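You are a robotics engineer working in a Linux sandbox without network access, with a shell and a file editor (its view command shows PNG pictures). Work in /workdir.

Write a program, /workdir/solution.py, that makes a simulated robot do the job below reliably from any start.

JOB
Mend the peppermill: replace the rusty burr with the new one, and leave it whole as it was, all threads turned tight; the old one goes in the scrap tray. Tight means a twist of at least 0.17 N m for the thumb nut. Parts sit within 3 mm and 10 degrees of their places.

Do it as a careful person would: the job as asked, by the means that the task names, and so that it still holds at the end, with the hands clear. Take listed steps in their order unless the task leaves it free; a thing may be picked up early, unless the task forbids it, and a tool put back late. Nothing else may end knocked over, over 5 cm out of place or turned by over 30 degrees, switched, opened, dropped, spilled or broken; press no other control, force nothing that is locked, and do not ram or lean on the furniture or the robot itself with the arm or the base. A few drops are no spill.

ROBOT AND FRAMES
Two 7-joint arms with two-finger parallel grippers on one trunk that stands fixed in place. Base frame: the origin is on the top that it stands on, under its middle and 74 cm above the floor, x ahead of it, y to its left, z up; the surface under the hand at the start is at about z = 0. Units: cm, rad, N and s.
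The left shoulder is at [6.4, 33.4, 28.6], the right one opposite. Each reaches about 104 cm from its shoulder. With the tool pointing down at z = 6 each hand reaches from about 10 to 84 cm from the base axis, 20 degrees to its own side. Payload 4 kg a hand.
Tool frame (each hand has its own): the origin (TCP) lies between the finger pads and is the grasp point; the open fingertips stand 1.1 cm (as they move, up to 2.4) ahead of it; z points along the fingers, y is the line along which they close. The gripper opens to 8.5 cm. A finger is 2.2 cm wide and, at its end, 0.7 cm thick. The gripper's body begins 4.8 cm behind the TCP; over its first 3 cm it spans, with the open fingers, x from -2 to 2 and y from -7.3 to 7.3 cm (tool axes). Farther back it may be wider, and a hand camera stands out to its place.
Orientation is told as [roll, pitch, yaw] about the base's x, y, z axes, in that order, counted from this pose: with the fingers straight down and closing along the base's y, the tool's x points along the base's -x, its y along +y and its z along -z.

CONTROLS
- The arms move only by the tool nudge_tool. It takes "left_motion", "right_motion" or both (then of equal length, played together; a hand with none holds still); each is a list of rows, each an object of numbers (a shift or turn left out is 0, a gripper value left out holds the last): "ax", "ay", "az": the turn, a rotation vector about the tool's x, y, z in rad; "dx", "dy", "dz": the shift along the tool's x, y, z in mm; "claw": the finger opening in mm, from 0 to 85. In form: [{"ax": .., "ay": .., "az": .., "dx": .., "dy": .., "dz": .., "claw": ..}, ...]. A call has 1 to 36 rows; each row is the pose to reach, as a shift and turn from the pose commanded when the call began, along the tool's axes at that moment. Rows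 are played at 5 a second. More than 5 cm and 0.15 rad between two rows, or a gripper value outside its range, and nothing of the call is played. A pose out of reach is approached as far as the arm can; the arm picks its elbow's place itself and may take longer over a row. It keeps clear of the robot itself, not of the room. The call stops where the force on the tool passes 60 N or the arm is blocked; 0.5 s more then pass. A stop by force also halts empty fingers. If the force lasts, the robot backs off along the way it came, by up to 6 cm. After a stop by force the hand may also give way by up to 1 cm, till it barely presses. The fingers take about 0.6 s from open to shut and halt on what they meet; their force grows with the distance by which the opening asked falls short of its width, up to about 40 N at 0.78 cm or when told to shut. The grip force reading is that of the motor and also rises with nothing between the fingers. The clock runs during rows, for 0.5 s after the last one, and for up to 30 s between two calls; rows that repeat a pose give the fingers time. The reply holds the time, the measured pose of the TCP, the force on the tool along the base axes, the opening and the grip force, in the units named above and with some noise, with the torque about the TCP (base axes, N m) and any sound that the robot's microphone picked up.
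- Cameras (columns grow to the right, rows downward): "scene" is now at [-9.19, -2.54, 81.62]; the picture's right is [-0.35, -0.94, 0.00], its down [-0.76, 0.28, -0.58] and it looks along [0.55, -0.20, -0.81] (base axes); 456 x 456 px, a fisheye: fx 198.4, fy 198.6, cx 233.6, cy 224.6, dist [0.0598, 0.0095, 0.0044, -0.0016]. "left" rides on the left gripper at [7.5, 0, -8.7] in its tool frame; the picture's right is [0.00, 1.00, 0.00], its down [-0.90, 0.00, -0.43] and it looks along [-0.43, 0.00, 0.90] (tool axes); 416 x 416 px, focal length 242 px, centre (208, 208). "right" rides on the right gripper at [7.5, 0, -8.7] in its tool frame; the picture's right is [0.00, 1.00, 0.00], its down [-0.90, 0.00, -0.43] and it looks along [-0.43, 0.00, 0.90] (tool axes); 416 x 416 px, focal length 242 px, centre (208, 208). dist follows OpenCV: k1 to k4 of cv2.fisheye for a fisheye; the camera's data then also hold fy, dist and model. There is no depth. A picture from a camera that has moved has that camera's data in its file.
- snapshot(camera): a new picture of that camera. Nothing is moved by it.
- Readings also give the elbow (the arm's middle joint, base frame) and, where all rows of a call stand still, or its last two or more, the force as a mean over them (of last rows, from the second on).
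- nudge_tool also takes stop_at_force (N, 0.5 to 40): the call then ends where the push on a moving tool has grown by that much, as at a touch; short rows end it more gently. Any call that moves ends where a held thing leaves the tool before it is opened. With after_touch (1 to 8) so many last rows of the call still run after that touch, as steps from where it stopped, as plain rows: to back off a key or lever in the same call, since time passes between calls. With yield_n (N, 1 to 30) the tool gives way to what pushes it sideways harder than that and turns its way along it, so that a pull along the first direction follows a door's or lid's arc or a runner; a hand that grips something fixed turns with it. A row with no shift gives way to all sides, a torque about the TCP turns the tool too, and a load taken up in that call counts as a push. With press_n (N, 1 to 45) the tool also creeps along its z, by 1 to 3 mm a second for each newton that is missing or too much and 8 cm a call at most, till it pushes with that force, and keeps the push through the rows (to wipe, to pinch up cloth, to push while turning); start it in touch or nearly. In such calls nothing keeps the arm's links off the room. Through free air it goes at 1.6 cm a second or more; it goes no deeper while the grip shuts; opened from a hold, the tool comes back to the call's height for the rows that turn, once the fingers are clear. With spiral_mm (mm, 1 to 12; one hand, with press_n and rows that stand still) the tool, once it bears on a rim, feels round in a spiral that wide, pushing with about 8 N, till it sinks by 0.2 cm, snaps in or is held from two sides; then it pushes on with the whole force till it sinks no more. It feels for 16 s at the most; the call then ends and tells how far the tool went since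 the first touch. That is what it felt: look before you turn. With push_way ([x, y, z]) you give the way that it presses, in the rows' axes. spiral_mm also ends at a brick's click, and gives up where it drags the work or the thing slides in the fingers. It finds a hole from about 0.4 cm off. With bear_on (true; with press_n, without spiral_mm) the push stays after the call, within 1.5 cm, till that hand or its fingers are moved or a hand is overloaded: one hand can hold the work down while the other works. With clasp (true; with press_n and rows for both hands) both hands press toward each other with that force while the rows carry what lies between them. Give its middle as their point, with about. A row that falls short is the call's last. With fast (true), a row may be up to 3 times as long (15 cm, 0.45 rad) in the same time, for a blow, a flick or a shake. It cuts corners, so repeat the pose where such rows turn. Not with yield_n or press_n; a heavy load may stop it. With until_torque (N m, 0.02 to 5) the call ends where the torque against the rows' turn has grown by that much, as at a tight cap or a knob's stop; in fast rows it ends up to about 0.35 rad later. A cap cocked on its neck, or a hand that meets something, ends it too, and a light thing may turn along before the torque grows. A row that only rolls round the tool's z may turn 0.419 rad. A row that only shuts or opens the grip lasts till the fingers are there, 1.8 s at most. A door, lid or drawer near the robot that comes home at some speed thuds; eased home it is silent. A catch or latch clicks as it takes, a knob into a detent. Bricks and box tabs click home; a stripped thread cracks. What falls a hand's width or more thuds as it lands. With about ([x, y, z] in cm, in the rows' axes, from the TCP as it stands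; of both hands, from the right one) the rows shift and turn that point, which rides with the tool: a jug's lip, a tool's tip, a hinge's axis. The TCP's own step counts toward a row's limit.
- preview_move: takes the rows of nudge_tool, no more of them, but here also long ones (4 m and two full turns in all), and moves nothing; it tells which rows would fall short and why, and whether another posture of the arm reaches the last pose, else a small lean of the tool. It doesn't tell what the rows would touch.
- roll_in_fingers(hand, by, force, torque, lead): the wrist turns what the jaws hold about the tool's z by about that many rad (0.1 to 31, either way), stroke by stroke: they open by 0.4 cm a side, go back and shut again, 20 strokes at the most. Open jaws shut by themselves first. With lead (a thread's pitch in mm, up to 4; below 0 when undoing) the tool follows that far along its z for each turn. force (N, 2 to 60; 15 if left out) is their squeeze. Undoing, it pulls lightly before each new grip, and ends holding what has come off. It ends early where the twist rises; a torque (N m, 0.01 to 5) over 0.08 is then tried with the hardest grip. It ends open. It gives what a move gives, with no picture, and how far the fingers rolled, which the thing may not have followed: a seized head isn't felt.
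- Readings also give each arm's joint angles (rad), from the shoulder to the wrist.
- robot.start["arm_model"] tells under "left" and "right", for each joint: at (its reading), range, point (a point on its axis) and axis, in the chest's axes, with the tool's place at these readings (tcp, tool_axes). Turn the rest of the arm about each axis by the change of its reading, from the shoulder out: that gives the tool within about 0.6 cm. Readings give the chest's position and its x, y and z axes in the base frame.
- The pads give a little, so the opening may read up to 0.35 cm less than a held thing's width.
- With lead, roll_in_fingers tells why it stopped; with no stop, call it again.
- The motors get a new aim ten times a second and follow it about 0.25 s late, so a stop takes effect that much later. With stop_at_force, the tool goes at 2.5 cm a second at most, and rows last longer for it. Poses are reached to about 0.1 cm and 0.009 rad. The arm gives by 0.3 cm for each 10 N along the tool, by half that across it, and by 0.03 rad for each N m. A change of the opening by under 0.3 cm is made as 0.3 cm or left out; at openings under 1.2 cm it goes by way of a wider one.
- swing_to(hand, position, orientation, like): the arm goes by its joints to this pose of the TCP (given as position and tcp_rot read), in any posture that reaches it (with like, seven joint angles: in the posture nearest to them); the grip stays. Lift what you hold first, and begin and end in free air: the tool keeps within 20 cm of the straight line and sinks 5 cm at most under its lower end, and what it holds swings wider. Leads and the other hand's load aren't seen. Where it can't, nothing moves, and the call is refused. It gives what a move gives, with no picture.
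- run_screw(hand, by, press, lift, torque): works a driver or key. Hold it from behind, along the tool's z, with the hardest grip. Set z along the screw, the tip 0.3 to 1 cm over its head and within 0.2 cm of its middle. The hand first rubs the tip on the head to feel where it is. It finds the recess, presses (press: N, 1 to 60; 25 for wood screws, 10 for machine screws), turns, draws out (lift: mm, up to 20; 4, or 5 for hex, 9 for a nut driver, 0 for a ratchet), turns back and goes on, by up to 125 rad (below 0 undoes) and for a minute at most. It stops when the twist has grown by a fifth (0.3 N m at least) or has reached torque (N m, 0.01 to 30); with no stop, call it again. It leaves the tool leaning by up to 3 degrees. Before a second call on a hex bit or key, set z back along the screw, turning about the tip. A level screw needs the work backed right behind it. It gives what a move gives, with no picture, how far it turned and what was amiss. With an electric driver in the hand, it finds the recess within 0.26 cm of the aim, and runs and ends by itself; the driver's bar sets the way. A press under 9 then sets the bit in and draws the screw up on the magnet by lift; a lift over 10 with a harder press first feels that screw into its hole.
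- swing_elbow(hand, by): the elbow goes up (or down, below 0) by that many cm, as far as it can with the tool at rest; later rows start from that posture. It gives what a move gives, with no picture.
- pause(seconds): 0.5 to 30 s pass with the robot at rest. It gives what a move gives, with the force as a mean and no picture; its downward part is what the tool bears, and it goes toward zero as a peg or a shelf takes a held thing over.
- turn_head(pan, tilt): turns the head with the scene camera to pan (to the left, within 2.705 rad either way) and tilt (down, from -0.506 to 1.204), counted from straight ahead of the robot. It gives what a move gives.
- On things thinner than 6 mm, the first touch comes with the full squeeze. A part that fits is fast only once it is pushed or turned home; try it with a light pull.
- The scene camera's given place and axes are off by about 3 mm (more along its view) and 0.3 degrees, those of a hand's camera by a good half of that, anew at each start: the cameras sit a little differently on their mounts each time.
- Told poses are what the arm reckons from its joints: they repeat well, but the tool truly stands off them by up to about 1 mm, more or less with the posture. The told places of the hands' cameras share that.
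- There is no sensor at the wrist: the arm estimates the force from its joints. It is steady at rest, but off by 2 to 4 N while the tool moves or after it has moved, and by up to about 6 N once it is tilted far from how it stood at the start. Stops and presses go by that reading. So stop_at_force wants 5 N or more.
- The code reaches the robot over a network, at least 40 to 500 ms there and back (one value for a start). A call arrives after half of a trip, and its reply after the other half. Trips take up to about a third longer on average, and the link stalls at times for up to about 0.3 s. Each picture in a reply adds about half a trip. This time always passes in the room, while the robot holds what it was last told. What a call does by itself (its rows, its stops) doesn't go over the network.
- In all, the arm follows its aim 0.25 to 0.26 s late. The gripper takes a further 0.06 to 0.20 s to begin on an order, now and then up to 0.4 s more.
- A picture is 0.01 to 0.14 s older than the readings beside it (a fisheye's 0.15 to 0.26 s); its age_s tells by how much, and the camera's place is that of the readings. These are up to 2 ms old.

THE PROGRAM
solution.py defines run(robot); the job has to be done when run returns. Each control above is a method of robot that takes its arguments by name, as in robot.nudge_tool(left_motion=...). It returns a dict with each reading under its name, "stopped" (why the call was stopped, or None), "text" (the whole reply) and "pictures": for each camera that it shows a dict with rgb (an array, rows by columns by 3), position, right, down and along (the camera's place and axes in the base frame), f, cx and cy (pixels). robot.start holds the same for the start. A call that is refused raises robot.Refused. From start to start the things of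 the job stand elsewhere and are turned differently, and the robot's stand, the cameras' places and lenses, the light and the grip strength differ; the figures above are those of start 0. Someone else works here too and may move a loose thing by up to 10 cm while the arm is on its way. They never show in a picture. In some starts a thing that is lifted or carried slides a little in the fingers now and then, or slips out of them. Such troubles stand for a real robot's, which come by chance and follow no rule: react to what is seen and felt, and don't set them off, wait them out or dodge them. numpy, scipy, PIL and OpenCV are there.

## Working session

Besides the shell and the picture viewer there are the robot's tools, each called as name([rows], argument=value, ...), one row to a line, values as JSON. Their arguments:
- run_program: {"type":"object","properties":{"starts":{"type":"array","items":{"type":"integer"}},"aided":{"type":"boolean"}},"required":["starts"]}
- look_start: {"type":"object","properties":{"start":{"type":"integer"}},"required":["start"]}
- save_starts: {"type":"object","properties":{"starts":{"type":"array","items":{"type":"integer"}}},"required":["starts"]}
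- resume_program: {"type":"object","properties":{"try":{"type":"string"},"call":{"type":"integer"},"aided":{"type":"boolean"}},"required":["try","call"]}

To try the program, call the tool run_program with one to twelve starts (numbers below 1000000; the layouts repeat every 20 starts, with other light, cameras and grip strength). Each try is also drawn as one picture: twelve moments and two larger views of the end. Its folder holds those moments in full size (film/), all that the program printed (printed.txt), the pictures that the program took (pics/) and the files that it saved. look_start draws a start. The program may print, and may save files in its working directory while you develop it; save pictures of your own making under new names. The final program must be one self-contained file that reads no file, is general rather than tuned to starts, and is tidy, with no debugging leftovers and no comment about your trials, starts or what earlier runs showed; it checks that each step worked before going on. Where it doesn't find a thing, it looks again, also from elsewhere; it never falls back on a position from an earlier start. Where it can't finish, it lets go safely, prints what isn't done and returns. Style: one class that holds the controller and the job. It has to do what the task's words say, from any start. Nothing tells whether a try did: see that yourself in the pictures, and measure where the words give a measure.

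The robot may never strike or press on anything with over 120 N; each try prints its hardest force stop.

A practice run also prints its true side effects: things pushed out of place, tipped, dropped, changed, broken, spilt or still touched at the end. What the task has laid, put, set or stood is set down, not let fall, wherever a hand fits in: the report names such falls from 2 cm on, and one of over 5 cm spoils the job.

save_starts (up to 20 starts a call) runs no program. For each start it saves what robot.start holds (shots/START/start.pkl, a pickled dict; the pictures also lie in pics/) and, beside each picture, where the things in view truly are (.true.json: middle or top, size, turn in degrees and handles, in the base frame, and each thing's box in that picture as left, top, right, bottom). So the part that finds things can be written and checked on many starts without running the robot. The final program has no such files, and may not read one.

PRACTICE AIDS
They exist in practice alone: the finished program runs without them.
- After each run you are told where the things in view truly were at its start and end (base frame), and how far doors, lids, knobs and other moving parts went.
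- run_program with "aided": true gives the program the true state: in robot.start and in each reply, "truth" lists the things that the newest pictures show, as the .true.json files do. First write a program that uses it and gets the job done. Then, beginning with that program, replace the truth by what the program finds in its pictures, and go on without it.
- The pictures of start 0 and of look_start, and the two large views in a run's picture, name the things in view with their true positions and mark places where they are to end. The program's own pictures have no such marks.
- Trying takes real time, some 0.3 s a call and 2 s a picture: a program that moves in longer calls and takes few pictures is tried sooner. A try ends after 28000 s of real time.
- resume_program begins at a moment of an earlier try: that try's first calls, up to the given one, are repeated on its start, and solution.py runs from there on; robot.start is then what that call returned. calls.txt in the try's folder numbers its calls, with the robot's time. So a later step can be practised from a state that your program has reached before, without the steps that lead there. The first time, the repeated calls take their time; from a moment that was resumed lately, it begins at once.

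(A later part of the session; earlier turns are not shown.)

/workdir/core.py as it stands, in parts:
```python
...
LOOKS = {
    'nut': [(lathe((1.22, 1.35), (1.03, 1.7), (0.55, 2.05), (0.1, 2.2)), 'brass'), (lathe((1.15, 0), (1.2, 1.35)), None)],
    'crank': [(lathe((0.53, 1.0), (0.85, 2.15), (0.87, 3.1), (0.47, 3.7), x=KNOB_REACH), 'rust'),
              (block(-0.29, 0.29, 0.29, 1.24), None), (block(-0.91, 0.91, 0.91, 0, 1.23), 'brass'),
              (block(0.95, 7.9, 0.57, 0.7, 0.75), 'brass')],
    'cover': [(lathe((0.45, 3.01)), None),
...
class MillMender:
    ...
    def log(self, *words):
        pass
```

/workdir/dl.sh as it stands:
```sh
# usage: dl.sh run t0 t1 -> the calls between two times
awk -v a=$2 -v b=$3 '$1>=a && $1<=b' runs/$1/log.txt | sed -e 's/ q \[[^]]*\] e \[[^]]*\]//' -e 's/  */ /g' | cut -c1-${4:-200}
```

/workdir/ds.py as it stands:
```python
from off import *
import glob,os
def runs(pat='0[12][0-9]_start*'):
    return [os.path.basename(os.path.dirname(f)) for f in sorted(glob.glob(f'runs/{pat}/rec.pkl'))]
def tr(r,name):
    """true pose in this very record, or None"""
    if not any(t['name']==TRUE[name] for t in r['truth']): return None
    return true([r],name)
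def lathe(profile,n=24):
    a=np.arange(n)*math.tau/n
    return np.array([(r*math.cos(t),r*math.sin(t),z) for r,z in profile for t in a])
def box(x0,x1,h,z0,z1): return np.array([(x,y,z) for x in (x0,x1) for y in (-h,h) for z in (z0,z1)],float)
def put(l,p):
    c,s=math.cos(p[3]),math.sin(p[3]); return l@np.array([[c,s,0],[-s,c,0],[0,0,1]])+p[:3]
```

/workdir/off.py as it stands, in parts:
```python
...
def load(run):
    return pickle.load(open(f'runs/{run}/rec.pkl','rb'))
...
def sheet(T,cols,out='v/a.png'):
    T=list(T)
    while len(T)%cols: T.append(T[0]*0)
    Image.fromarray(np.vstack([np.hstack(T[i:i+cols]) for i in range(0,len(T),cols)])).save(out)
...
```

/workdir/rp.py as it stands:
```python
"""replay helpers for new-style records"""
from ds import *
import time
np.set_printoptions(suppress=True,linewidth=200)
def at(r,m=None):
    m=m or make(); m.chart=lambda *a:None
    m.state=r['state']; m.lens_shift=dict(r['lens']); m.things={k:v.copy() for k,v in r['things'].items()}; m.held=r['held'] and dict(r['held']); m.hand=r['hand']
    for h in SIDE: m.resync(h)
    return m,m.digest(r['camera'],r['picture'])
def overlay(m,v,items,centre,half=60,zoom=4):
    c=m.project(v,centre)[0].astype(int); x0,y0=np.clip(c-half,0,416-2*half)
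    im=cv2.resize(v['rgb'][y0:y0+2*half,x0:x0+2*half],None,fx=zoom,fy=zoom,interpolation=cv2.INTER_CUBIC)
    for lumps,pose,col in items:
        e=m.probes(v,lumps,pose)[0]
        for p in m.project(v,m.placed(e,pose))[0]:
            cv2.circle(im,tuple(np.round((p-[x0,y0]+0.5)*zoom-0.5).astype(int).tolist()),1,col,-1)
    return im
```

run_program(starts=[216,300,301,302,303,304,305,306,307,309,310,317], aided=true)

```text
start 216: the program ran to its end; ended at 562 s after 327 calls; force stops 0; side effects: none; picture: runs/027_start216/film.png
truly, at the start (base frame, cm): new burr middle [59.6, -16.3, 1.4], turned -178.0 degrees; mill barrel middle [50.0, -21.0, 12.0], turned 0.0 degrees; domed cover middle [50.0, -21.0, 16.9], turned 0.0 degrees; mill crank middle [53.7, -21.0, 20.4], turned 0.0 degrees; thumb nut middle [50.0, -21.0, 20.8], turned 0.0 degrees; mill scrap top [73.6, -19.4, 0.4], turned -8.0 degrees; leaflet middle [29.7, 4.6, 13.3], turned -12.0 degrees; pepper mill base middle [50.0, -21.0, 10.3], turned 0.0 degrees
truly, at the end (base frame, cm): mill barrel middle [50.1, -20.8, 12.0], turned 4.0 degrees; domed cover middle [50.1, -20.8, 16.9], turned -2.0 degrees; mill crank middle [53.8, -20.9, 20.3], turned -2.0 degrees; rusty burr middle [74.1, -19.2, 1.8], turned 23.0 degrees; mill scrap top [73.7, -19.4, 0.4], turned -8.0 degrees; white pizza box left front ear middle [24.6, 47.5, 0.2], turned to -0.0 degrees (shut 90.0, open 0.0); white pizza box left side middle [36.8, 47.6, 0.2], turned to 0.0 degrees (shut 90.0, open 0.0); white pizza box front wall middle [24.8, 36.0, 0.2], turned to -0.0 degrees (shut 90.0, open 0.0); white pizza box middle [36.8, 36.0, 0.2], turned -90.0 degrees; white pizza box wall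 top middle [22.0, 36.0, 0.2], turned to -0.0 degrees (shut 90.0, open 0.0); white pizza box inner wall middle [19.3, 36.0, 0.2], turned to 0.0 degrees (shut 90.0, open 0.0); white pizza box left back ear middle [48.9, 47.5, 0.2], turned to 0.0 degrees (shut 90.0, open 0.0)
truly, parts that move: white pizza box right back ear turns from 90 (shut) to 0 (open) degrees: 0 at the start, 0 to 0 on the way, 0 at the end; white pizza box right side turns from 90 (shut) to 0 (open) degrees: 0 at the start, 0 to 0 on the way, 0 at the end; white pizza box right lid wing turns from 90 (shut) to 0 (open) degrees: 0 at the start, 0 to 0 on the way, 0 at the end; white pizza box back wall turns from 90 (shut) to 0 (open) degrees: -0 at the start, -0 to -0 on the way, -0 at the end; white pizza box lid turns from 90 (shut) to 0 (open) degrees: 0 at the start, 0 to 0 on the way, 0 at the end; white pizza box right front ear turns from 90 (shut) to 0 (open) degrees: -0 at the start, -0 to -0 on the way, -0 at the end; white pizza box left back ear turns from 90 (shut) to 0 (open) degrees: 0 at the start, 0 to 0 on the way, 0 at the end; white pizza box left lid wing turns from 90 (shut) to 0 (open) degrees: 0 at the start, 0 to 0 on the way, 0 at the end
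The mill has its new burr and is tight again; the rusty burr is in the scrap tray.
real 642 cpu 18 ['search barrel']

start 300: the program ran to its end; ended at 551 s after 330 calls; force stops 0; side effects: none; picture: runs/027_start300/film.png
truly, at the start (base frame, cm): new burr middle [63.1, -22.2, 1.4], turned 57.0 degrees; mill barrel middle [50.0, -21.0, 12.0], turned 0.0 degrees; domed cover middle [50.0, -21.0, 16.9], turned 0.0 degrees; mill crank middle [53.7, -21.0, 20.4], turned 0.0 degrees; thumb nut middle [50.0, -21.0, 20.8], turned 0.0 degrees; mill scrap top [82.2, -15.2, 0.4], turned 19.0 degrees; leaflet middle [30.4, 6.5, 13.3], turned -8.0 degrees; pepper mill base middle [50.0, -21.0, 10.3], turned 0.0 degrees
truly, at the end (base frame, cm): mill barrel middle [50.0, -21.1, 12.0], turned 1.0 degrees; domed cover middle [49.9, -21.1, 16.9], turned 0.0 degrees; mill crank middle [53.7, -21.2, 20.3], turned -2.0 degrees; mill scrap top [82.2, -15.2, 0.4], turned 19.0 degrees; white pizza box left front ear middle [24.6, 47.5, 0.2], turned to -0.0 degrees (shut 90.0, open 0.0); white pizza box left side middle [36.8, 47.6, 0.2], turned to 0.0 degrees (shut 90.0, open 0.0); white pizza box front wall middle [24.8, 36.0, 0.2], turned to -0.0 degrees (shut 90.0, open 0.0); white pizza box middle [36.8, 36.0, 0.2], turned -90.0 degrees; white pizza box wall top middle [22.0, 36.0, 0.2], turned to -0.0 degrees (shut 90.0, open 0.0); white pizza box inner wall middle [19.3, 36.0, 0.2], turned to 0.0 degrees (shut 90.0, open 0.0); white pizza box left back ear middle [48.9, 47.5, 0.2], turned to 0.0 degrees (shut 90.0, open 0.0)
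truly, parts that move: white pizza box right back ear turns from 90 (shut) to 0 (open) degrees: 0 at the start, 0 to 0 on the way, 0 at the end; white pizza box right side turns from 90 (shut) to 0 (open) degrees: 0 at the start, 0 to 0 on the way, 0 at the end; white pizza box right lid wing turns from 90 (shut) to 0 (open) degrees: 0 at the start, 0 to 0 on the way, 0 at the end; white pizza box right front ear turns from 90 (shut) to 0 (open) degrees: -0 at the start, -0 to -0 on the way, -0 at the end; white pizza box back wall turns from 90 (shut) to 0 (open) degrees: -0 at the start, -0 to -0 on the way, -0 at the end; white pizza box lid turns from 90 (shut) to 0 (open) degrees: 0 at the start, 0 to 0 on the way, 0 at the end; white pizza box left back ear turns from 90 (shut) to 0 (open) degrees: 0 at the start, 0 to 0 on the way, 0 at the end; white pizza box left lid wing turns from 90 (shut) to 0 (open) degrees: 0 at the start, 0 to 0 on the way, 0 at the end
The mill has its new burr and is tight again; the rusty burr is in the scrap tray.
real 620 cpu 19 ['search crank', 'search barrel']

start 301: the program ran to its end; ended at 504 s after 308 calls; force stops 0; side effects: none; picture: runs/027_start301/film.png
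truly, at the start (base frame, cm): new burr middle [45.1, 45.2, 1.4], turned -71.0 degrees; mill barrel middle [55.0, 36.0, 12.0], turned -180.0 degrees; domed cover middle [55.0, 36.0, 16.9], turned -180.0 degrees; mill crank middle [51.3, 36.0, 20.4], turned -180.0 degrees; mill scrap top [32.2, 34.6, 0.4], turned -34.0 degrees; leaflet middle [29.0, 10.9, 13.3], turned 0.0 degrees; white pizza box right lid wing middle [44.2, -10.4, 0.2], turned to 0.0 degrees (shut 90.0, open 0.0); meat pide middle [19.5, -7.5, 2.1], turned 2.0 degrees; white pizza box right back ear middle [56.2, -9.4, 0.2], turned to 0.0 degrees (shut 90.0, open 0.0); spinach pide middle [19.5, -15.0, 2.1], turned -2.0 degrees; scrap tray middle [32.2, 34.6, 1.1], turned -34.0 degrees; pepper mill base middle [55.0, 36.0, 10.3], turned -180.0 degrees; baking board middle [19.5, -15.0, 0.6], turned 0.0 degrees; white pizza box lid flap middle [33.5, -21.0, 0.2], turned to 0.0 degrees (shut 90.0, open 0.0); white pizza box lid middle [44.6, -21.0, 0.2], turned to 0.0 degrees (shut 90.0, open 0.0)
truly, at the end (base frame, cm): mill barrel middle [55.1, 36.0, 12.0], turned 180.0 degrees; domed cover middle [55.0, 36.0, 16.9], turned 180.0 degrees; mill crank middle [51.3, 36.0, 20.3], turned 179.0 degrees; thumb nut middle [55.0, 36.0, 20.8], turned 136.0 degrees; rusty burr middle [32.0, 34.7, 1.8], turned -135.0 degrees; mill scrap top [32.2, 34.6, 0.4], turned -34.0 degrees; scrap tray middle [32.2, 34.6, 1.1], turned -34.0 degrees
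truly, parts that move: white pizza box right lid wing turns from 90 (shut) to 0 (open) degrees: 0 at the start, 0 to 0 on the way, 0 at the end; white pizza box right back ear turns from 90 (shut) to 0 (open) degrees: 0 at the start, 0 to 0 on the way, 0 at the end; white pizza box lid flap turns from 90 (shut) to 0 (open) degrees: 0 at the start, 0 to 0 on the way, 0 at the end; white pizza box lid turns from 90 (shut) to 0 (open) degrees: 0 at the start, 0 to 0 on the way, 0 at the end; white pizza box back wall turns from 90 (shut) to 0 (open) degrees: -0 at the start, -0 to -0 on the way, -0 at the end; white pizza box left lid wing turns from 90 (shut) to 0 (open) degrees: 0 at the start, 0 to 0 on the way, 0 at the end; white pizza box left back ear turns from 90 (shut) to 0 (open) degrees: 0 at the start, 0 to 0 on the way, 0 at the end; white pizza box left side turns from 90 (shut) to 0 (open) degrees: 0 at the start, 0 to 0 on the way, 0 at the end
The mill has its new burr and is tight again; the rusty burr is in the scrap tray.
real 584 cpu 18 []

start 302: the program ran to its end; ended at 501 s after 305 calls; force stops 0; side effects: none; picture: runs/027_start302/film.png
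truly, at the start (base frame, cm): new burr middle [50.2, 50.7, 1.4], turned 23.0 degrees; mill barrel middle [55.0, 36.0, 12.0], turned -180.0 degrees; domed cover middle [55.0, 36.0, 16.9], turned -180.0 degrees; mill crank middle [51.3, 36.0, 20.4], turned -180.0 degrees; thumb nut middle [55.0, 36.0, 20.8], turned -180.0 degrees; mill scrap top [38.0, 41.3, 0.4], turned -53.0 degrees; leaflet middle [29.0, 10.9, 13.3], turned 0.0 degrees; scrap tray middle [38.0, 41.3, 1.1], turned -53.0 degrees; white pizza box right lid wing middle [44.2, -10.4, 0.2], turned to 0.0 degrees (shut 90.0, open 0.0); meat pide middle [19.5, -7.5, 2.1], turned 2.0 degrees; pepper mill base middle [55.0, 36.0, 10.3], turned -180.0 degrees; white pizza box right back ear middle [56.2, -9.4, 0.2], turned to 0.0 degrees (shut 90.0, open 0.0); spinach pide middle [19.5, -15.0, 2.1], turned -2.0 degrees; baking board middle [19.5, -15.0, 0.6], turned 0.0 degrees; white pizza box lid flap middle [33.5, -21.0, 0.2], turned to 0.0 degrees (shut 90.0, open 0.0); white pizza box lid middle [44.6, -21.0, 0.2], turned to 0.0 degrees (shut 90.0, open 0.0)
truly, at the end (base frame, cm): mill barrel middle [55.0, 35.9, 12.0], turned 178.0 degrees; domed cover middle [55.1, 35.9, 16.9], turned 178.0 degrees; mill crank middle [51.4, 36.0, 20.3], turned 179.0 degrees; thumb nut middle [55.1, 36.0, 20.8], turned -154.0 degrees; rusty burr middle [38.2, 41.2, 1.8], turned -179.0 degrees; mill scrap top [38.1, 41.3, 0.4], turned -53.0 degrees; scrap tray middle [38.1, 41.3, 1.1], turned -53.0 degrees
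truly, parts that move: white pizza box right lid wing turns from 90 (shut) to 0 (open) degrees: 0 at the start, 0 to 0 on the way, 0 at the end; white pizza box right back ear turns from 90 (shut) to 0 (open) degrees: 0 at the start, 0 to 0 on the way, 0 at the end; white pizza box lid flap turns from 90 (shut) to 0 (open) degrees: 0 at the start, 0 to 0 on the way, 0 at the end; white pizza box lid turns from 90 (shut) to 0 (open) degrees: 0 at the start, 0 to 0 on the way, 0 at the end; white pizza box back wall turns from 90 (shut) to 0 (open) degrees: -0 at the start, -0 to -0 on the way, -0 at the end; white pizza box left lid wing turns from 90 (shut) to 0 (open) degrees: 0 at the start, 0 to 0 on the way, 0 at the end; white pizza box left back ear turns from 90 (shut) to 0 (open) degrees: 0 at the start, 0 to 0 on the way, 0 at the end; white pizza box left side turns from 90 (shut) to 0 (open) degrees: 0 at the start, 0 to 0 on the way, 0 at the end
The mill has its new burr and is tight again; the rusty burr is in the scrap tray.
real 590 cpu 19 []

start 303: the program ran to its end; ended at 566 s after 307 calls; force stops 0; side effects: none; picture: runs/027_start303/film.png
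truly, at the start (base frame, cm): new burr middle [23.4, 41.1, 1.4], turned -25.0 degrees; mill barrel middle [55.0, 36.0, 12.0], turned -180.0 degrees; domed cover middle [55.0, 36.0, 16.9], turned -180.0 degrees; mill crank middle [51.3, 36.0, 20.4], turned -180.0 degrees; thumb nut middle [55.0, 36.0, 20.8], turned -180.0 degrees; mill scrap top [37.0, 35.8, 0.4], turned -58.0 degrees; leaflet middle [29.0, 10.9, 13.3], turned 0.0 degrees; scrap tray middle [37.0, 35.8, 1.1], turned -58.0 degrees; white pizza box right lid wing middle [44.2, -10.4, 0.2], turned to 0.0 degrees (shut 90.0, open 0.0); meat pide middle [19.5, -7.5, 2.1], turned 2.0 degrees
truly, at the end (base frame, cm): mill barrel middle [55.1, 36.0, 12.0], turned -179.0 degrees; domed cover middle [55.0, 36.0, 16.9], turned 180.0 degrees; mill crank middle [51.3, 36.1, 20.3], turned 179.0 degrees; thumb nut middle [55.0, 36.0, 20.8], turned -177.0 degrees; rusty burr middle [36.7, 35.7, 1.8], turned -68.0 degrees; mill scrap top [37.0, 35.8, 0.4], turned -58.0 degrees; scrap tray middle [37.0, 35.8, 1.1], turned -58.0 degrees
truly, parts that move: white pizza box right lid wing turns from 90 (shut) to 0 (open) degrees: 0 at the start, 0 to 0 on the way, 0 at the end; white pizza box lid turns from 90 (shut) to 0 (open) degrees: 0 at the start, 0 to 0 on the way, 0 at the end; white pizza box right back ear turns from 90 (shut) to 0 (open) degrees: 0 at the start, 0 to 0 on the way, 0 at the end; white pizza box lid flap turns from 90 (shut) to 0 (open) degrees: 0 at the start, 0 to 0 on the way, 0 at the end; white pizza box back wall turns from 90 (shut) to 0 (open) degrees: -0 at the start, -0 to -0 on the way, -0 at the end; white pizza box left lid wing turns from 90 (shut) to 0 (open) degrees: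 0 at the start, 0 to 0 on the way, 0 at the end; white pizza box left back ear turns from 90 (shut) to 0 (open) degrees: 0 at the start, 0 to 0 on the way, 0 at the end; white pizza box left side turns from 90 (shut) to 0 (open) degrees: 0 at the start, 0 to 0 on the way, 0 at the end
The mill has its new burr and is tight again; the rusty burr is in the scrap tray.
real 637 cpu 19 []

start 304: the program ran to its end; ended at 804 s after 404 calls; force stops 0; side effects: none; picture: runs/027_start304/film.png
truly, at the start (base frame, cm): new burr middle [58.7, -32.1, 1.4], turned -97.0 degrees; mill barrel middle [50.0, -21.0, 12.0], turned 0.0 degrees; domed cover middle [50.0, -21.0, 16.9], turned 0.0 degrees; mill crank middle [53.7, -21.0, 20.4], turned 0.0 degrees; thumb nut middle [50.0, -21.0, 20.8], turned 0.0 degrees; mill scrap top [79.6, -32.6, 0.4], turned 55.0 degrees; leaflet middle [29.4, 4.5, 13.3], turned -13.0 degrees
truly, at the end (base frame, cm): mill barrel middle [49.8, -21.1, 12.0], turned 1.0 degrees; domed cover middle [49.8, -21.1, 16.9], turned 0.0 degrees; mill crank middle [53.5, -21.1, 20.3], turned -1.0 degrees; mill scrap top [79.6, -32.6, 0.4], turned 55.0 degrees; white pizza box left front ear middle [24.6, 47.5, 0.2], turned to -0.0 degrees (shut 90.0, open 0.0); white pizza box left side middle [36.8, 47.6, 0.2], turned to 0.0 degrees (shut 90.0, open 0.0); white pizza box front wall middle [24.8, 36.0, 0.2], turned to -0.0 degrees (shut 90.0, open 0.0); white pizza box middle [36.8, 36.0, 0.2], turned -90.0 degrees; white pizza box wall top middle [22.0, 36.0, 0.2], turned to -0.0 degrees (shut 90.0, open 0.0); white pizza box inner wall middle [19.3, 36.0, 0.2], turned to 0.0 degrees (shut 90.0, open 0.0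); white pizza box left back ear middle [48.9, 47.5, 0.2], turned to 0.0 degrees (shut 90.0, open 0.0)
truly, parts that move: white pizza box right back ear turns from 90 (shut) to 0 (open) degrees: 0 at the start, 0 to 0 on the way, 0 at the end; white pizza box right side turns from 90 (shut) to 0 (open) degrees: 0 at the start, 0 to 0 on the way, 0 at the end; white pizza box right lid wing turns from 90 (shut) to 0 (open) degrees: 0 at the start, 0 to 0 on the way, 0 at the end; white pizza box right front ear turns from 90 (shut) to 0 (open) degrees: -0 at the start, -0 to -0 on the way, -0 at the end; white pizza box back wall turns from 90 (shut) to 0 (open) degrees: -0 at the start, -0 to -0 on the way, -0 at the end; white pizza box lid turns from 90 (shut) to 0 (open) degrees: 0 at the start, 0 to 0 on the way, 0 at the end; white pizza box left back ear turns from 90 (shut) to 0 (open) degrees: 0 at the start, 0 to 0 on the way, 0 at the end; white pizza box left lid wing turns from 90 (shut) to 0 (open) degrees: 0 at the start, 0 to 0 on the way, 0 at the end
The mill has its new burr and is tight again; the rusty burr is in the scrap tray.
real 1055 cpu 213 ['search crank', 'search crank', 'search crank', 'search crank']

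start 305: the program ran to its end; ended at 623 s after 338 calls; force stops 0; side effects: none; picture: runs/027_start305/film.png
truly, at the start (base frame, cm): new burr middle [68.6, -7.9, 1.4], turned -82.0 degrees; mill barrel middle [55.0, -16.0, 12.0], turned 0.0 degrees; domed cover middle [55.0, -16.0, 16.9], turned 0.0 degrees; mill crank middle [58.7, -16.0, 20.4], turned 0.0 degrees; thumb nut middle [55.0, -16.0, 20.8], turned 0.0 degrees; mill scrap top [89.1, -12.9, 0.4], turned -29.0 degrees; leaflet middle [32.9, 5.7, 13.3], turned 6.0 degrees; white pizza box right side middle [41.8, 29.4, 0.2], turned to 0.0 degrees (shut 90.0, open 0.0); pepper mill base middle [55.0, -16.0, 10.3], turned 0.0 degrees; white pizza box right back ear middle [53.9, 29.4, 0.2], turned to 0.0 degrees (shut 90.0, open 0.0); white pizza box right front ear middle [29.6, 29.4, 0.2], turned to -0.0 degrees (shut 90.0, open 0.0); leaflet middle [81.0, 9.1, 13.3], turned 180.0 degrees
truly, at the end (base frame, cm): mill barrel middle [55.2, -15.9, 12.0], turned 6.0 degrees; domed cover middle [55.2, -15.9, 16.9], turned -2.0 degrees; mill crank middle [58.9, -15.9, 20.3], turned 0.0 degrees; mill scrap top [89.2, -12.9, 0.4], turned -29.0 degrees; white pizza box left front ear middle [29.6, 52.5, 0.2], turned to -0.0 degrees (shut 90.0, open 0.0); white pizza box front wall middle [29.8, 41.0, 0.2], turned to -0.0 degrees (shut 90.0, open 0.0); white pizza box wall top middle [27.0, 41.0, 0.2], turned to -0.0 degrees (shut 90.0, open 0.0); white pizza box inner wall middle [24.3, 41.0, 0.2], turned to 0.0 degrees (shut 90.0, open 0.0); white pizza box left side middle [41.8, 52.6, 0.2], turned to 0.0 degrees (shut 90.0, open 0.0); white pizza box middle [41.8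, 41.0, 0.2], turned -90.0 degrees; white pizza box right front ear middle [29.6, 29.4, 0.2], turned to -0.0 degrees (shut 90.0, open 0.0)
truly, parts that move: white pizza box right side turns from 90 (shut) to 0 (open) degrees: 0 at the start, 0 to 0 on the way, 0 at the end; white pizza box right back ear turns from 90 (shut) to 0 (open) degrees: 0 at the start, 0 to 0 on the way, 0 at the end; white pizza box right front ear turns from 90 (shut) to 0 (open) degrees: -0 at the start, -0 to -0 on the way, -0 at the end; white pizza box right lid wing turns from 90 (shut) to 0 (open) degrees: 0 at the start, 0 to 0 on the way, 0 at the end; white pizza box back wall turns from 90 (shut) to 0 (open) degrees: -0 at the start, -0 to -0 on the way, -0 at the end; white pizza box lid turns from 90 (shut) to 0 (open) degrees: 0 at the start, 0 to 0 on the way, 0 at the end; white pizza box left back ear turns from 90 (shut) to 0 (open) degrees: 0 at the start, 0 to 0 on the way, 0 at the end; white pizza box front wall turns from 90 (shut) to 0 (open) degrees: -0 at the start, -0 to -0 on the way, -0 at the end
The mill has its new burr and is tight again; the rusty burr is in the scrap tray.
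real 725 cpu 22 []

start 306: the program ran to its end; ended at 564 s after 324 calls; force stops 0; side effects: none; picture: runs/027_start306/film.png
truly, at the start (base frame, cm): new burr middle [64.8, -28.2, 1.4], turned 81.0 degrees; mill barrel middle [55.0, -16.0, 12.0], turned 0.0 degrees; domed cover middle [55.0, -16.0, 16.9], turned 0.0 degrees; mill crank middle [58.7, -16.0, 20.4], turned 0.0 degrees; thumb nut middle [55.0, -16.0, 20.8], turned 0.0 degrees; mill scrap top [82.1, -26.7, 0.4], turned 26.0 degrees; leaflet middle [32.2, 9.1, 13.3], turned -7.0 degrees; pepper mill base middle [55.0, -16.0, 10.3], turned 0.0 degrees
truly, at the end (base frame, cm): mill barrel middle [55.0, -15.9, 12.0], turned -1.0 degrees; domed cover middle [54.9, -15.9, 16.9], turned -1.0 degrees; mill crank middle [58.7, -16.0, 20.3], turned -2.0 degrees; mill scrap top [82.1, -26.7, 0.4], turned 26.0 degrees; white pizza box left front ear middle [29.6, 52.5, 0.2], turned to -0.0 degrees (shut 90.0, open 0.0); white pizza box front wall middle [29.8, 41.0, 0.2], turned to -0.0 degrees (shut 90.0, open 0.0); white pizza box wall top middle [27.0, 41.0, 0.2], turned to -0.0 degrees (shut 90.0, open 0.0); white pizza box inner wall middle [24.3, 41.0, 0.2], turned to 0.0 degrees (shut 90.0, open 0.0); white pizza box left side middle [41.8, 52.6, 0.2], turned to 0.0 degrees (shut 90.0, open 0.0); white pizza box middle [41.8, 41.0, 0.2], turned -90.0 degrees; white pizza box right front ear middle [29.6, 29.4, 0.2], turned to -0.0 degrees (shut 90.0, open 0.0)
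truly, parts that move: white pizza box right back ear turns from 90 (shut) to 0 (open) degrees: 0 at the start, 0 to 0 on the way, 0 at the end; white pizza box right side turns from 90 (shut) to 0 (open) degrees: 0 at the start, 0 to 0 on the way, 0 at the end; white pizza box right front ear turns from 90 (shut) to 0 (open) degrees: -0 at the start, -0 to -0 on the way, -0 at the end; white pizza box right lid wing turns from 90 (shut) to 0 (open) degrees: 0 at the start, 0 to 0 on the way, 0 at the end; white pizza box back wall turns from 90 (shut) to 0 (open) degrees: -0 at the start, -0 to -0 on the way, -0 at the end; white pizza box lid turns from 90 (shut) to 0 (open) degrees: 0 at the start, 0 to 0 on the way, 0 at the end; white pizza box left back ear turns from 90 (shut) to 0 (open) degrees: 0 at the start, 0 to 0 on the way, 0 at the end; white pizza box front wall turns from 90 (shut) to 0 (open) degrees: -0 at the start, -0 to -0 on the way, -0 at the end
The mill has its new burr and is tight again; the rusty burr is in the scrap tray.
real 686 cpu 18 ['search crank']

start 307: the program ran to its end; ended at 441 s after 233 calls; force stops 0; side effects: none; picture: runs/027_start307/film.png
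truly, at the start (base frame, cm): new burr middle [12.7, -7.5, 1.4], turned 166.0 degrees; mill barrel middle [14.0, 5.0, 12.0], turned -90.0 degrees; domed cover middle [14.0, 5.0, 16.9], turned -90.0 degrees; mill crank middle [14.0, 1.3, 20.4], turned -90.0 degrees; thumb nut middle [14.0, 5.0, 20.8], turned -90.0 degrees; mill scrap top [5.6, -18.4, 0.4], turned 85.0 degrees; leaflet middle [39.1, -21.0, 13.3], turned 90.0 degrees; leaflet middle [35.6, 31.0, 13.3], turned -101.0 degrees
truly, at the end (base frame, cm): new burr middle [14.1, 4.9, 10.1], turned -150.0 degrees; mill barrel middle [14.1, 4.9, 12.0], turned -91.0 degrees; domed cover middle [14.1, 4.9, 16.9], turned -90.0 degrees; mill crank middle [16.1, 25.2, 1.9], turned 90.0 degrees; thumb nut middle [-3.3, 12.1, 1.1], turned -153.0 degrees; rusty burr middle [5.1, -18.7, 1.8], turned -157.0 degrees; mill scrap top [5.6, -18.4, 0.4], turned 85.0 degrees; leaflet middle [35.6, 31.0, 13.3], turned -101.0 degrees; leaflet middle [39.1, -21.0, 13.3], turned 90.0 degrees
truly, parts that move: white pizza box right side turns from 90 (shut) to 0 (open) degrees: 0 at the start, 0 to 0 on the way, 0 at the end; white pizza box right front ear turns from 90 (shut) to 0 (open) degrees: -0 at the start, -0 to -0 on the way, -0 at the end; white pizza box right back ear turns from 90 (shut) to 0 (open) degrees: 0 at the start, 0 to 0 on the way, 0 at the end; white pizza box front wall turns from 90 (shut) to 0 (open) degrees: -0 at the start, -0 to -0 on the way, -0 at the end; white pizza box wall top turns from 90 (shut) to 0 (open) degrees: -0 at the start, -0 to -0 on the way, -0 at the end; white pizza box inner wall turns from 90 (shut) to 0 (open) degrees: 0 at the start, 0 to 0 on the way, 0 at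 the end; white pizza box right lid wing turns from 90 (shut) to 0 (open) degrees: 0 at the start, 0 to 0 on the way, 0 at the end
Stopped: neither hand finds a way to move the crank.
Not done: crank to the mill, nut to the mill
real 503 cpu 17 []

start 309: the program ran to its end; ended at 358 s after 264 calls; force stops 0; side effects: none; picture: runs/027_start309/film.png
truly, at the start (base frame, cm): new burr middle [22.3, 42.7, 1.4], turned -37.0 degrees; mill barrel middle [55.0, 36.0, 12.0], turned -180.0 degrees; domed cover middle [55.0, 36.0, 16.9], turned -180.0 degrees; mill crank middle [51.3, 36.0, 20.4], turned -180.0 degrees; thumb nut middle [55.0, 36.0, 20.8], turned -180.0 degrees; mill scrap top [31.4, 37.9, 0.4], turned -178.0 degrees; leaflet middle [29.0, 10.9, 13.3], turned 0.0 degrees; white pizza box right lid wing middle [44.2, -10.4, 0.2], turned to 0.0 degrees (shut 90.0, open 0.0); scrap tray middle [31.4, 37.9, 1.1], turned -178.0 degrees; white pizza box right back ear middle [56.2, -9.4, 0.2], turned to 0.0 degrees (shut 90.0, open 0.0); pepper mill base middle [55.0, 36.0, 10.3], turned -180.0 degrees; white pizza box lid middle [44.6, -21.0, 0.2], turned to 0.0 degrees (shut 90.0, open 0.0)
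truly, at the end (base frame, cm): new burr middle [22.3, 42.7, 1.4], turned -37.0 degrees; mill barrel middle [65.0, 50.2, 4.0], turned 158.0 degrees; domed cover middle [69.8, 39.4, 1.5], turned -179.0 degrees; mill crank middle [43.4, 49.2, 1.9], turned 180.0 degrees; rusty burr middle [31.4, 37.9, 1.8], turned -135.0 degrees; mill scrap top [31.4, 37.9, 0.4], turned -178.0 degrees; scrap tray middle [31.4, 37.9, 1.1], turned -178.0 degrees
truly, parts that move: white pizza box right lid wing turns from 90 (shut) to 0 (open) degrees: 0 at the start, 0 to 0 on the way, 0 at the end; white pizza box right back ear turns from 90 (shut) to 0 (open) degrees: 0 at the start, 0 to 0 on the way, 0 at the end; white pizza box lid turns from 90 (shut) to 0 (open) degrees: 0 at the start, 0 to 0 on the way, 0 at the end; white pizza box back wall turns from 90 (shut) to 0 (open) degrees: -0 at the start, -0 to -0 on the way, -0 at the end; white pizza box lid flap turns from 90 (shut) to 0 (open) degrees: 0 at the start, 0 to 0 on the way, 0 at the end; white pizza box left lid wing turns from 90 (shut) to 0 (open) degrees: 0 at the start, 0 to 0 on the way, 0 at the end; white pizza box right side turns from 90 (shut) to 0 (open) degrees: 0 at the start, 0 to 0 on the way, 0 at the end; white pizza box left back ear turns from 90 (shut) to 0 (open) degrees: 0 at the start, 0 to 0 on the way, 0 at the end
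Stopped: the new burr does not get to the mill.
Not done: new burr to the mill, barrel to the mill, cover to the mill, crank to the mill, nut to the mill
real 431 cpu 19 ['search new burr', 'search new burr', 'search new burr', 'search new burr', 'search new burr', 'search new burr', 'search new burr', 'search new burr']

start 310: the program ran to its end; ended at 520 s after 323 calls; force stops 0; side effects: none; picture: runs/027_start310/film.png
truly, at the start (base frame, cm): new burr middle [33.9, 32.2, 1.4], turned 92.0 degrees; mill barrel middle [55.0, 36.0, 12.0], turned 180.0 degrees; domed cover middle [55.0, 36.0, 16.9], turned 180.0 degrees; mill crank middle [51.3, 36.0, 20.4], turned 180.0 degrees; thumb nut middle [55.0, 36.0, 20.8], turned -180.0 degrees; mill scrap top [36.0, 42.9, 0.4], turned -111.0 degrees; leaflet middle [29.0, 10.9, 13.3], turned 0.0 degrees; white pizza box right lid wing middle [44.2, -10.4, 0.2], turned to 0.0 degrees (shut 90.0, open 0.0); white pizza box right back ear middle [56.1, -9.5, 0.2], turned to 0.0 degrees (shut 90.0, open 0.0); scrap tray middle [36.0, 42.9, 1.1], turned -111.0 degrees; leaflet middle [79.4, 7.1, 13.3], turned 178.0 degrees
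truly, at the end (base frame, cm): mill barrel middle [55.0, 36.0, 12.0], turned -180.0 degrees; domed cover middle [55.0, 36.0, 16.9], turned -170.0 degrees; mill crank middle [51.3, 36.0, 20.3], turned 179.0 degrees; thumb nut middle [55.0, 36.0, 20.8], turned 146.0 degrees; rusty burr middle [36.0, 42.9, 1.8], turned 136.0 degrees; mill scrap top [36.0, 42.9, 0.4], turned -111.0 degrees; scrap tray middle [36.0, 42.9, 1.1], turned -111.0 degrees
truly, parts that move: white pizza box right lid wing turns from 90 (shut) to 0 (open) degrees: 0 at the start, 0 to 0 on the way, 0 at the end; white pizza box right back ear turns from 90 (shut) to 0 (open) degrees: 0 at the start, 0 to 0 on the way, 0 at the end; white pizza box lid turns from 90 (shut) to 0 (open) degrees: 0 at the start, 0 to 0 on the way, 0 at the end; white pizza box back wall turns from 90 (shut) to 0 (open) degrees: -0 at the start, -0 to -0 on the way, -0 at the end; white pizza box lid flap turns from 90 (shut) to 0 (open) degrees: 0 at the start, 0 to 0 on the way, 0 at the end; white pizza box left lid wing turns from 90 (shut) to 0 (open) degrees: 0 at the start, 0 to 0 on the way, 0 at the end; white pizza box right side turns from 90 (shut) to 0 (open) degrees: 0 at the start, 0 to 0 on the way, 0 at the end; white pizza box left back ear turns from 90 (shut) to 0 (open) degrees: 0 at the start, 0 to 0 on the way, 0 at the end
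The mill has its new burr and is tight again; the rusty burr is in the scrap tray.
real 625 cpu 19 ['search cover']

start 317: the program ran to its end; ended at 495 s after 311 calls; force stops 0; side effects: none; picture: runs/027_start317/film.png
truly, at the start (base frame, cm): new burr middle [2.8, 10.2, 1.4], turned -61.0 degrees; mill barrel middle [14.0, 5.0, 12.0], turned -90.0 degrees; domed cover middle [14.0, 5.0, 16.9], turned -90.0 degrees; mill crank middle [14.0, 1.3, 20.4], turned -90.0 degrees; thumb nut middle [14.0, 5.0, 20.8], turned -90.0 degrees; mill scrap top [10.4, -13.0, 0.4], turned -175.0 degrees; leaflet middle [39.1, -21.0, 13.3], turned 90.0 degrees; pepper mill base middle [14.0, 5.0, 10.3], turned -90.0 degrees; white pizza box right lid wing middle [60.4, -5.8, 0.2], turned to 0.0 degrees (shut 90.0, open 0.0); white pizza box right back ear middle [59.5, 6.1, 0.2], turned to 0.0 degrees (shut 90.0, open 0.0); leaflet middle [41.2, 36.4, 13.3], turned -94.0 degrees; scrap tray middle [10.4, -13.0, 1.1], turned -175.0 degrees
truly, at the end (base frame, cm): new burr middle [13.7, 4.9, 10.1], turned -114.0 degrees; mill barrel middle [13.7, 4.9, 12.0], turned 22.0 degrees; domed cover middle [13.7, 4.9, 16.9], turned -91.0 degrees; mill crank middle [13.6, 1.2, 20.3], turned -92.0 degrees; thumb nut middle [13.7, 4.9, 20.8], turned -172.0 degrees; rusty burr middle [10.3, -13.2, 1.8], turned -68.0 degrees; mill scrap top [10.4, -13.0, 0.4], turned -175.0 degrees; leaflet middle [41.2, 36.4, 13.3], turned -94.0 degrees; leaflet middle [39.1, -21.0, 13.3], turned 90.0 degrees
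truly, parts that move: white pizza box right lid wing turns from 90 (shut) to 0 (open) degrees: 0 at the start, 0 to 0 on the way, 0 at the end; white pizza box right back ear turns from 90 (shut) to 0 (open) degrees: 0 at the start, 0 to 0 on the way, 0 at the end; white pizza box right front ear turns from 90 (shut) to 0 (open) degrees: -0 at the start, -0 to -0 on the way, -0 at the end; white pizza box right side turns from 90 (shut) to 0 (open) degrees: 0 at the start, 0 to 0 on the way, 0 at the end; white pizza box front wall turns from 90 (shut) to 0 (open) degrees: -0 at the start, -0 to -0 on the way, -0 at the end; white pizza box wall top turns from 90 (shut) to 0 (open) degrees: -0 at the start, -0 to -0 on the way, -0 at the end; white pizza box inner wall turns from 90 (shut) to 0 (open) degrees: 0 at the start, 0 to 0 on the way, 0 at the end; white pizza box back wall turns from 90 (shut) to 0 (open) degrees: -0 at the start, -0 to -0 on the way, -0 at the end
The mill has its new burr and is tight again; the rusty burr is in the scrap tray.
real 601 cpu 18 []
```

```bash
cd /workdir && cat > ev.sh <<'EOF'
# usage: ev.sh run t0 t1
awk -v a=${2:-0} -v b=${3:-9999} '$1>=a && $1<=b' runs/$1/log.txt | grep -v '^ *[0-9.]*   \. \|PIC\|   fit \|mounted?\|  load' | sed -e 's/  */ /g' -e 's/| mill.*//' | cut -c1-${4:-140}
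EOF
sh ev.sh 027_start309 280 320; sh dl.sh 027_start309 283 300 170; echo; sh ev.sh 027_start307 380 450 260 | cut -c1-250 | head -20
```

```text
 281.4 SEARCHED new burr [22.59 42.83 0. 3.14] err [ 0.29 0.13 0. -0. ] tilt 0
 283.9 SPOT new burr False [22.59 42.83 0. 3.14] err [ 0.29 0.13 0. -0. ] tilt 0 
 283.9 SEARCH new burr
 293.5 SEARCHED new burr [22.57 42.82 0. 3.14] err [ 0.27 0.12 0. -0. ] tilt 0
 296.1 SPOT new burr False [22.57 42.82 0. 3.14] err [ 0.27 0.12 0. -0. ] tilt 0 
 296.1 SEARCH new burr
 305.8 SEARCHED new burr [22.6 42.82 0. 3.14] err [ 0.3 0.12 0. -0. ] tilt 0
 308.3 SPOT new burr False [22.6 42.82 0. 3.14] err [ 0.3 0.12 0. -0. ] tilt 0 
 308.3 SEARCH new burr
 318.0 SEARCHED new burr [22.58 42.82 0. 3.14] err [ 0.28 0.12 0. -0. ] tilt 0
 283.9 . nudge l [23.14, 42.84, 8.17] [-0.002, -0.553, -3.135] F [-0.1, -1.1, -1.5] w 8.48 
 283.9 PIC 36 spot new burr
 283.9 fit new burr [22.59 42.67 0. 3.14] 1 0.45 0.01
 283.9 SPOT new burr False [22.59 42.83 0. 3.14] err [ 0.29 0.13 0. -0. ] tilt 0 | mill 
 283.9 SEARCH new burr
 284.8 . nudge l [23.14, 42.84, 8.2] [-0.001, -0.546, -3.137] F [0.0, 0.3, -0.4] w 8.48 
 286.4 . pause l {'seconds': 1.0} [23.14, 42.84, 8.2] [-0.001, -0.546, -3.137] F [0.0, 0.3, -0.4] w 8.48 
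 290.1 . nudge l [22.58, 42.83, 31.49] [-0.007, -0.002, 1.318] F [0.7, -1.2, 0.1] w 8.48 
 290.1 PIC 37 search new burr
 293.5 . nudge l [22.59, 42.86, 31.49] [0.002, 0.0, 2.892] F [-0.5, -1.3, -1.0] w 8.48 
 293.5 PIC 38 search new burr
 293.5 fit new burr [22.57 42.82 0. 3.14] 2 0.7 0.99
 293.5 fit new burr [10.24 20. 0. 3.14] 1 0.1 0.33
 293.5 fit new burr [24.85 40.2 0. 3.14] 2 0.13 0.26
 293.5 fit new burr [43.39 20.86 0. 3.14] 1 0.02 0.56
 293.5 fit new burr [ 2.51 28.09 0. 3.14] 1 0.08 0.07
 293.5 fit new burr [25.83 37.23 0. 3.14] 2 0.1 0.11
 293.5 fit new burr [-9.2 52.72 0. 3.14] 1 0.11 0.14
 293.5 SEARCHED new burr [22.57 42.82 0. 3.14] err [ 0.27 0.12 0. -0. ] tilt 0
 296.1 . nudge l [23.13, 42.81, 8.15] [-0.003, -0.548, -3.14] F [0.6, 0.3, -0.6] w 8.48 
 296.1 PIC 39 spot new burr
 296.1 fit new burr [22.57 42.62 0. 3.14] 1 0.43 0.01
 296.1 SPOT new burr False [22.57 42.82 0. 3.14] err [ 0.27 0.12 0. -0. ] tilt 0 | mill 
 296.1 SEARCH new burr
 297.1 . nudge l [23.13, 42.81, 8.19] [-0.003, -0.546, -3.14] F [0.6, 0.3, -0.4] w 8.48 
 298.6 . pause l {'seconds': 1.0} [23.13, 42.81, 8.19] [-0.003, -0.546, -3.14] F [0.5, 0.2, -0.5] w 8.48 

 389.4 OVER mill True [in hand [0.03, -0.03, 0.06] tilt 0] [14.24 5.03 0. 4.71] err [ 0.14 0.03 0. -0.19] tilt 0
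 398.9 MOUNT barrel 0.02
 404.2 SPOT barrel True [14.23 5. 8. 4.7 ] err [0.13 0.1 0. 0. ] tilt 0 
 404.2 TRANSFER cover mill
 409.2 SPOT cover True [22.08 -8.49 0. 5.49] err [ 0.08 0.11 0. -0. ] tilt 0 
 423.1 OVER mill True [in hand [-0.06, -0.15, -0.04] tilt 1] [14.19 5.08 0. 4.72] err [0.09 0.08 0. 0.62] tilt 0
 429.4 MOUNT cover -0.02
 434.4 SPOT cover True [14.23 5.03 15.4 4.71] err [ 0.13 0.13 0. -0. ] tilt 0 
 434.4 TRANSFER crank mill
```

```bash
cd /workdir && grep -h 'SEARCH \|LOST\|SHIFTED' runs/027*/log.txt | wc -l; for r in 300 304 306 310; do echo == $r; sh ev.sh 027_start$r | grep -B2 -A1 'SEARCH ' | cut -c1-150; done
```

```text
19
== 300
 163.7 TRANSFER crank table
 168.6 SPOT crank False [ 49.97 -21.12 18.5 -0. ] err [ 0.05 -0.02 0. -0.01] tilt 5 
 168.6 SEARCH crank
 175.6 SEARCHED crank [ 49.94 -21.18 18.5 -0.01] err [ 0.02 -0.08 0. -0.69] tilt 5
--
 315.0 TRANSFER barrel mill
 317.6 SPOT barrel False [ 49.59 -39.62 0. 0.4 ] err [-1.71 -5.42 0. -0. ] tilt 0 
 317.6 SEARCH barrel
 327.0 SEARCHED barrel [ 51.47 -33.24 0. 0.4 ] err [-0.13 -0.04 0. -0. ] tilt 0
== 304
 168.7 OVER table True [in hand [-0.08, 0.08, -0.04] tilt 5] 
 176.3 SPOT crank False [ 64.1 -15.58 -0.03 -0.79] err [ 0.13 -0.01 -0.03 0. ] tilt 0 
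 176.3 SEARCH crank
 235.4 SEARCHED crank [ 63.91 -15.64 0. 5.48] err [-0.06 -0.08 0. -1.16] tilt 0
--
 405.6 TRANSFER crank mill
 409.9 SPOT crank False [ 63.91 -15.64 0. 5.48] err [-0.06 -0.08 0. -1.16] tilt 0 
 409.9 SEARCH crank
 474.6 SEARCHED crank [ 63.9 -15.66 0. 5.48] err [-0.07 -0.09 0. -0.83] tilt 0
 488.1 SPOT crank False [ 63.9 -15.66 0. 5.48] err [-0.07 -0.09 0. -0.83] tilt 0 
 488.1 SEARCH crank
 553.3 SEARCHED crank [ 63.93 -15.63 0. 5.48] err [-0.04 -0.06 0. -0.95] tilt 0
 565.5 SPOT crank False [ 63.93 -15.63 0. 5.48] err [-0.04 -0.06 0. -0.95] tilt 0 
 565.5 SEARCH crank
 628.4 SEARCHED crank [ 63.88 -15.67 0. 5.49] err [-0.09 -0.1 0. -0.49] tilt 0
== 306
 156.7 TRANSFER crank table
 162.5 SPOT crank False [ 54.87 -15.9 18.5 0.01] err [-0.05 0.1 0. 0.42] tilt 5 
 162.5 SEARCH crank
 169.1 SEARCHED crank [ 54.85 -15.98 18.5 -0.01] err [-0.07 0.02 0. -0.79] tilt 5
== 310
 318.8 SPOT cover True [69.94 33.53 0. 2.35] err [-0.06 0.03 0. -0. ] tilt 0 
 323.9 LOST cover
 326.6 SEARCH cover
 336.2 SEARCHED cover [66.23 27.22 0. 2.35] err [ 0.03 -0.08 0. -0. ] tilt 0
```

```bash
cd /workdir && for r in 300 306 304; do grep -B3 'SPOT crank False' runs/027_start$r/log.txt | grep -v ' \. ' | cut -c1-110; done; cat > q1.py <<'EOF'
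from rp import *
T=[]
for run,idx,n in (('027_start309',[36],'new burr'),('027_start300',None,'crank'),('027_start306',None,'crank'),('027_start304',None,'crank')):
    recs=load(run)
    R=[recs[i] for i in idx] if idx else [r for r in recs if r['tag']=='spot crank'][:(1 if '304' not in run else 5)]
    if '304' in run: R=[R[2],R[3],R[4]]
    for r in R:
        m,v=at(r); p=m.things[n]
        T.append(overlay(m,v,[(LOOKS[n],p,(0,255,0))],p[:3]+([0,0,1] if n!='crank' else [3*math.cos(p[3]),3*math.sin(p[3]),1]),105,2))
sheet(T,3)
EOF
python3 q1.py
```

```text
 168.6 PIC 14 spot crank
 168.6   fit mill [ 49.92 -21.2    0.     0.  ] 1 0.54 0.11
 168.6 SPOT crank False [ 49.97 -21.12  18.5   -0.  ] err [ 0.05 -0.02  0.   -0.01] tilt 5 | mill [ 49.97 -21.
 162.5 PIC 14 spot crank
 162.5   fit mill [ 54.97 -15.93   0.     0.  ] 1 0.59 0.13
 162.5 SPOT crank False [ 54.87 -15.9   18.5    0.01] err [-0.05  0.1   0.    0.42] tilt 5 | mill [ 54.87 -15.
 176.3 PIC 17 spot crank
 176.3   fit crank [ 63.82 -15.59   0.    -0.79] 1 0.59 0.13
 176.3 SPOT crank False [ 64.1  -15.58  -0.03  -0.79] err [ 0.13 -0.01 -0.03  0.  ] tilt 0 | mill 
--
 409.9 PIC 48 spot crank
 409.9   fit crank [ 63.82 -15.54   0.     5.49] 1 0.61 0.11
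 409.9 SPOT crank False [ 63.91 -15.64   0.     5.48] err [-0.06 -0.08  0.   -1.16] tilt 0 | mill 
--
 488.1 PIC 55 spot crank
 488.1   fit crank [ 63.84 -15.58   0.     5.49] 1 0.6 0.12
 488.1 SPOT crank False [ 63.9  -15.66   0.     5.48] err [-0.07 -0.09  0.   -0.83] tilt 0 | mill 
--
 565.5 PIC 62 spot crank
 565.5   fit crank [ 63.83 -15.54   0.     5.49] 1 0.59 0.1
 565.5 SPOT crank False [ 63.93 -15.63   0.     5.48] err [-0.04 -0.06  0.   -0.95] tilt 0 | mill 
```

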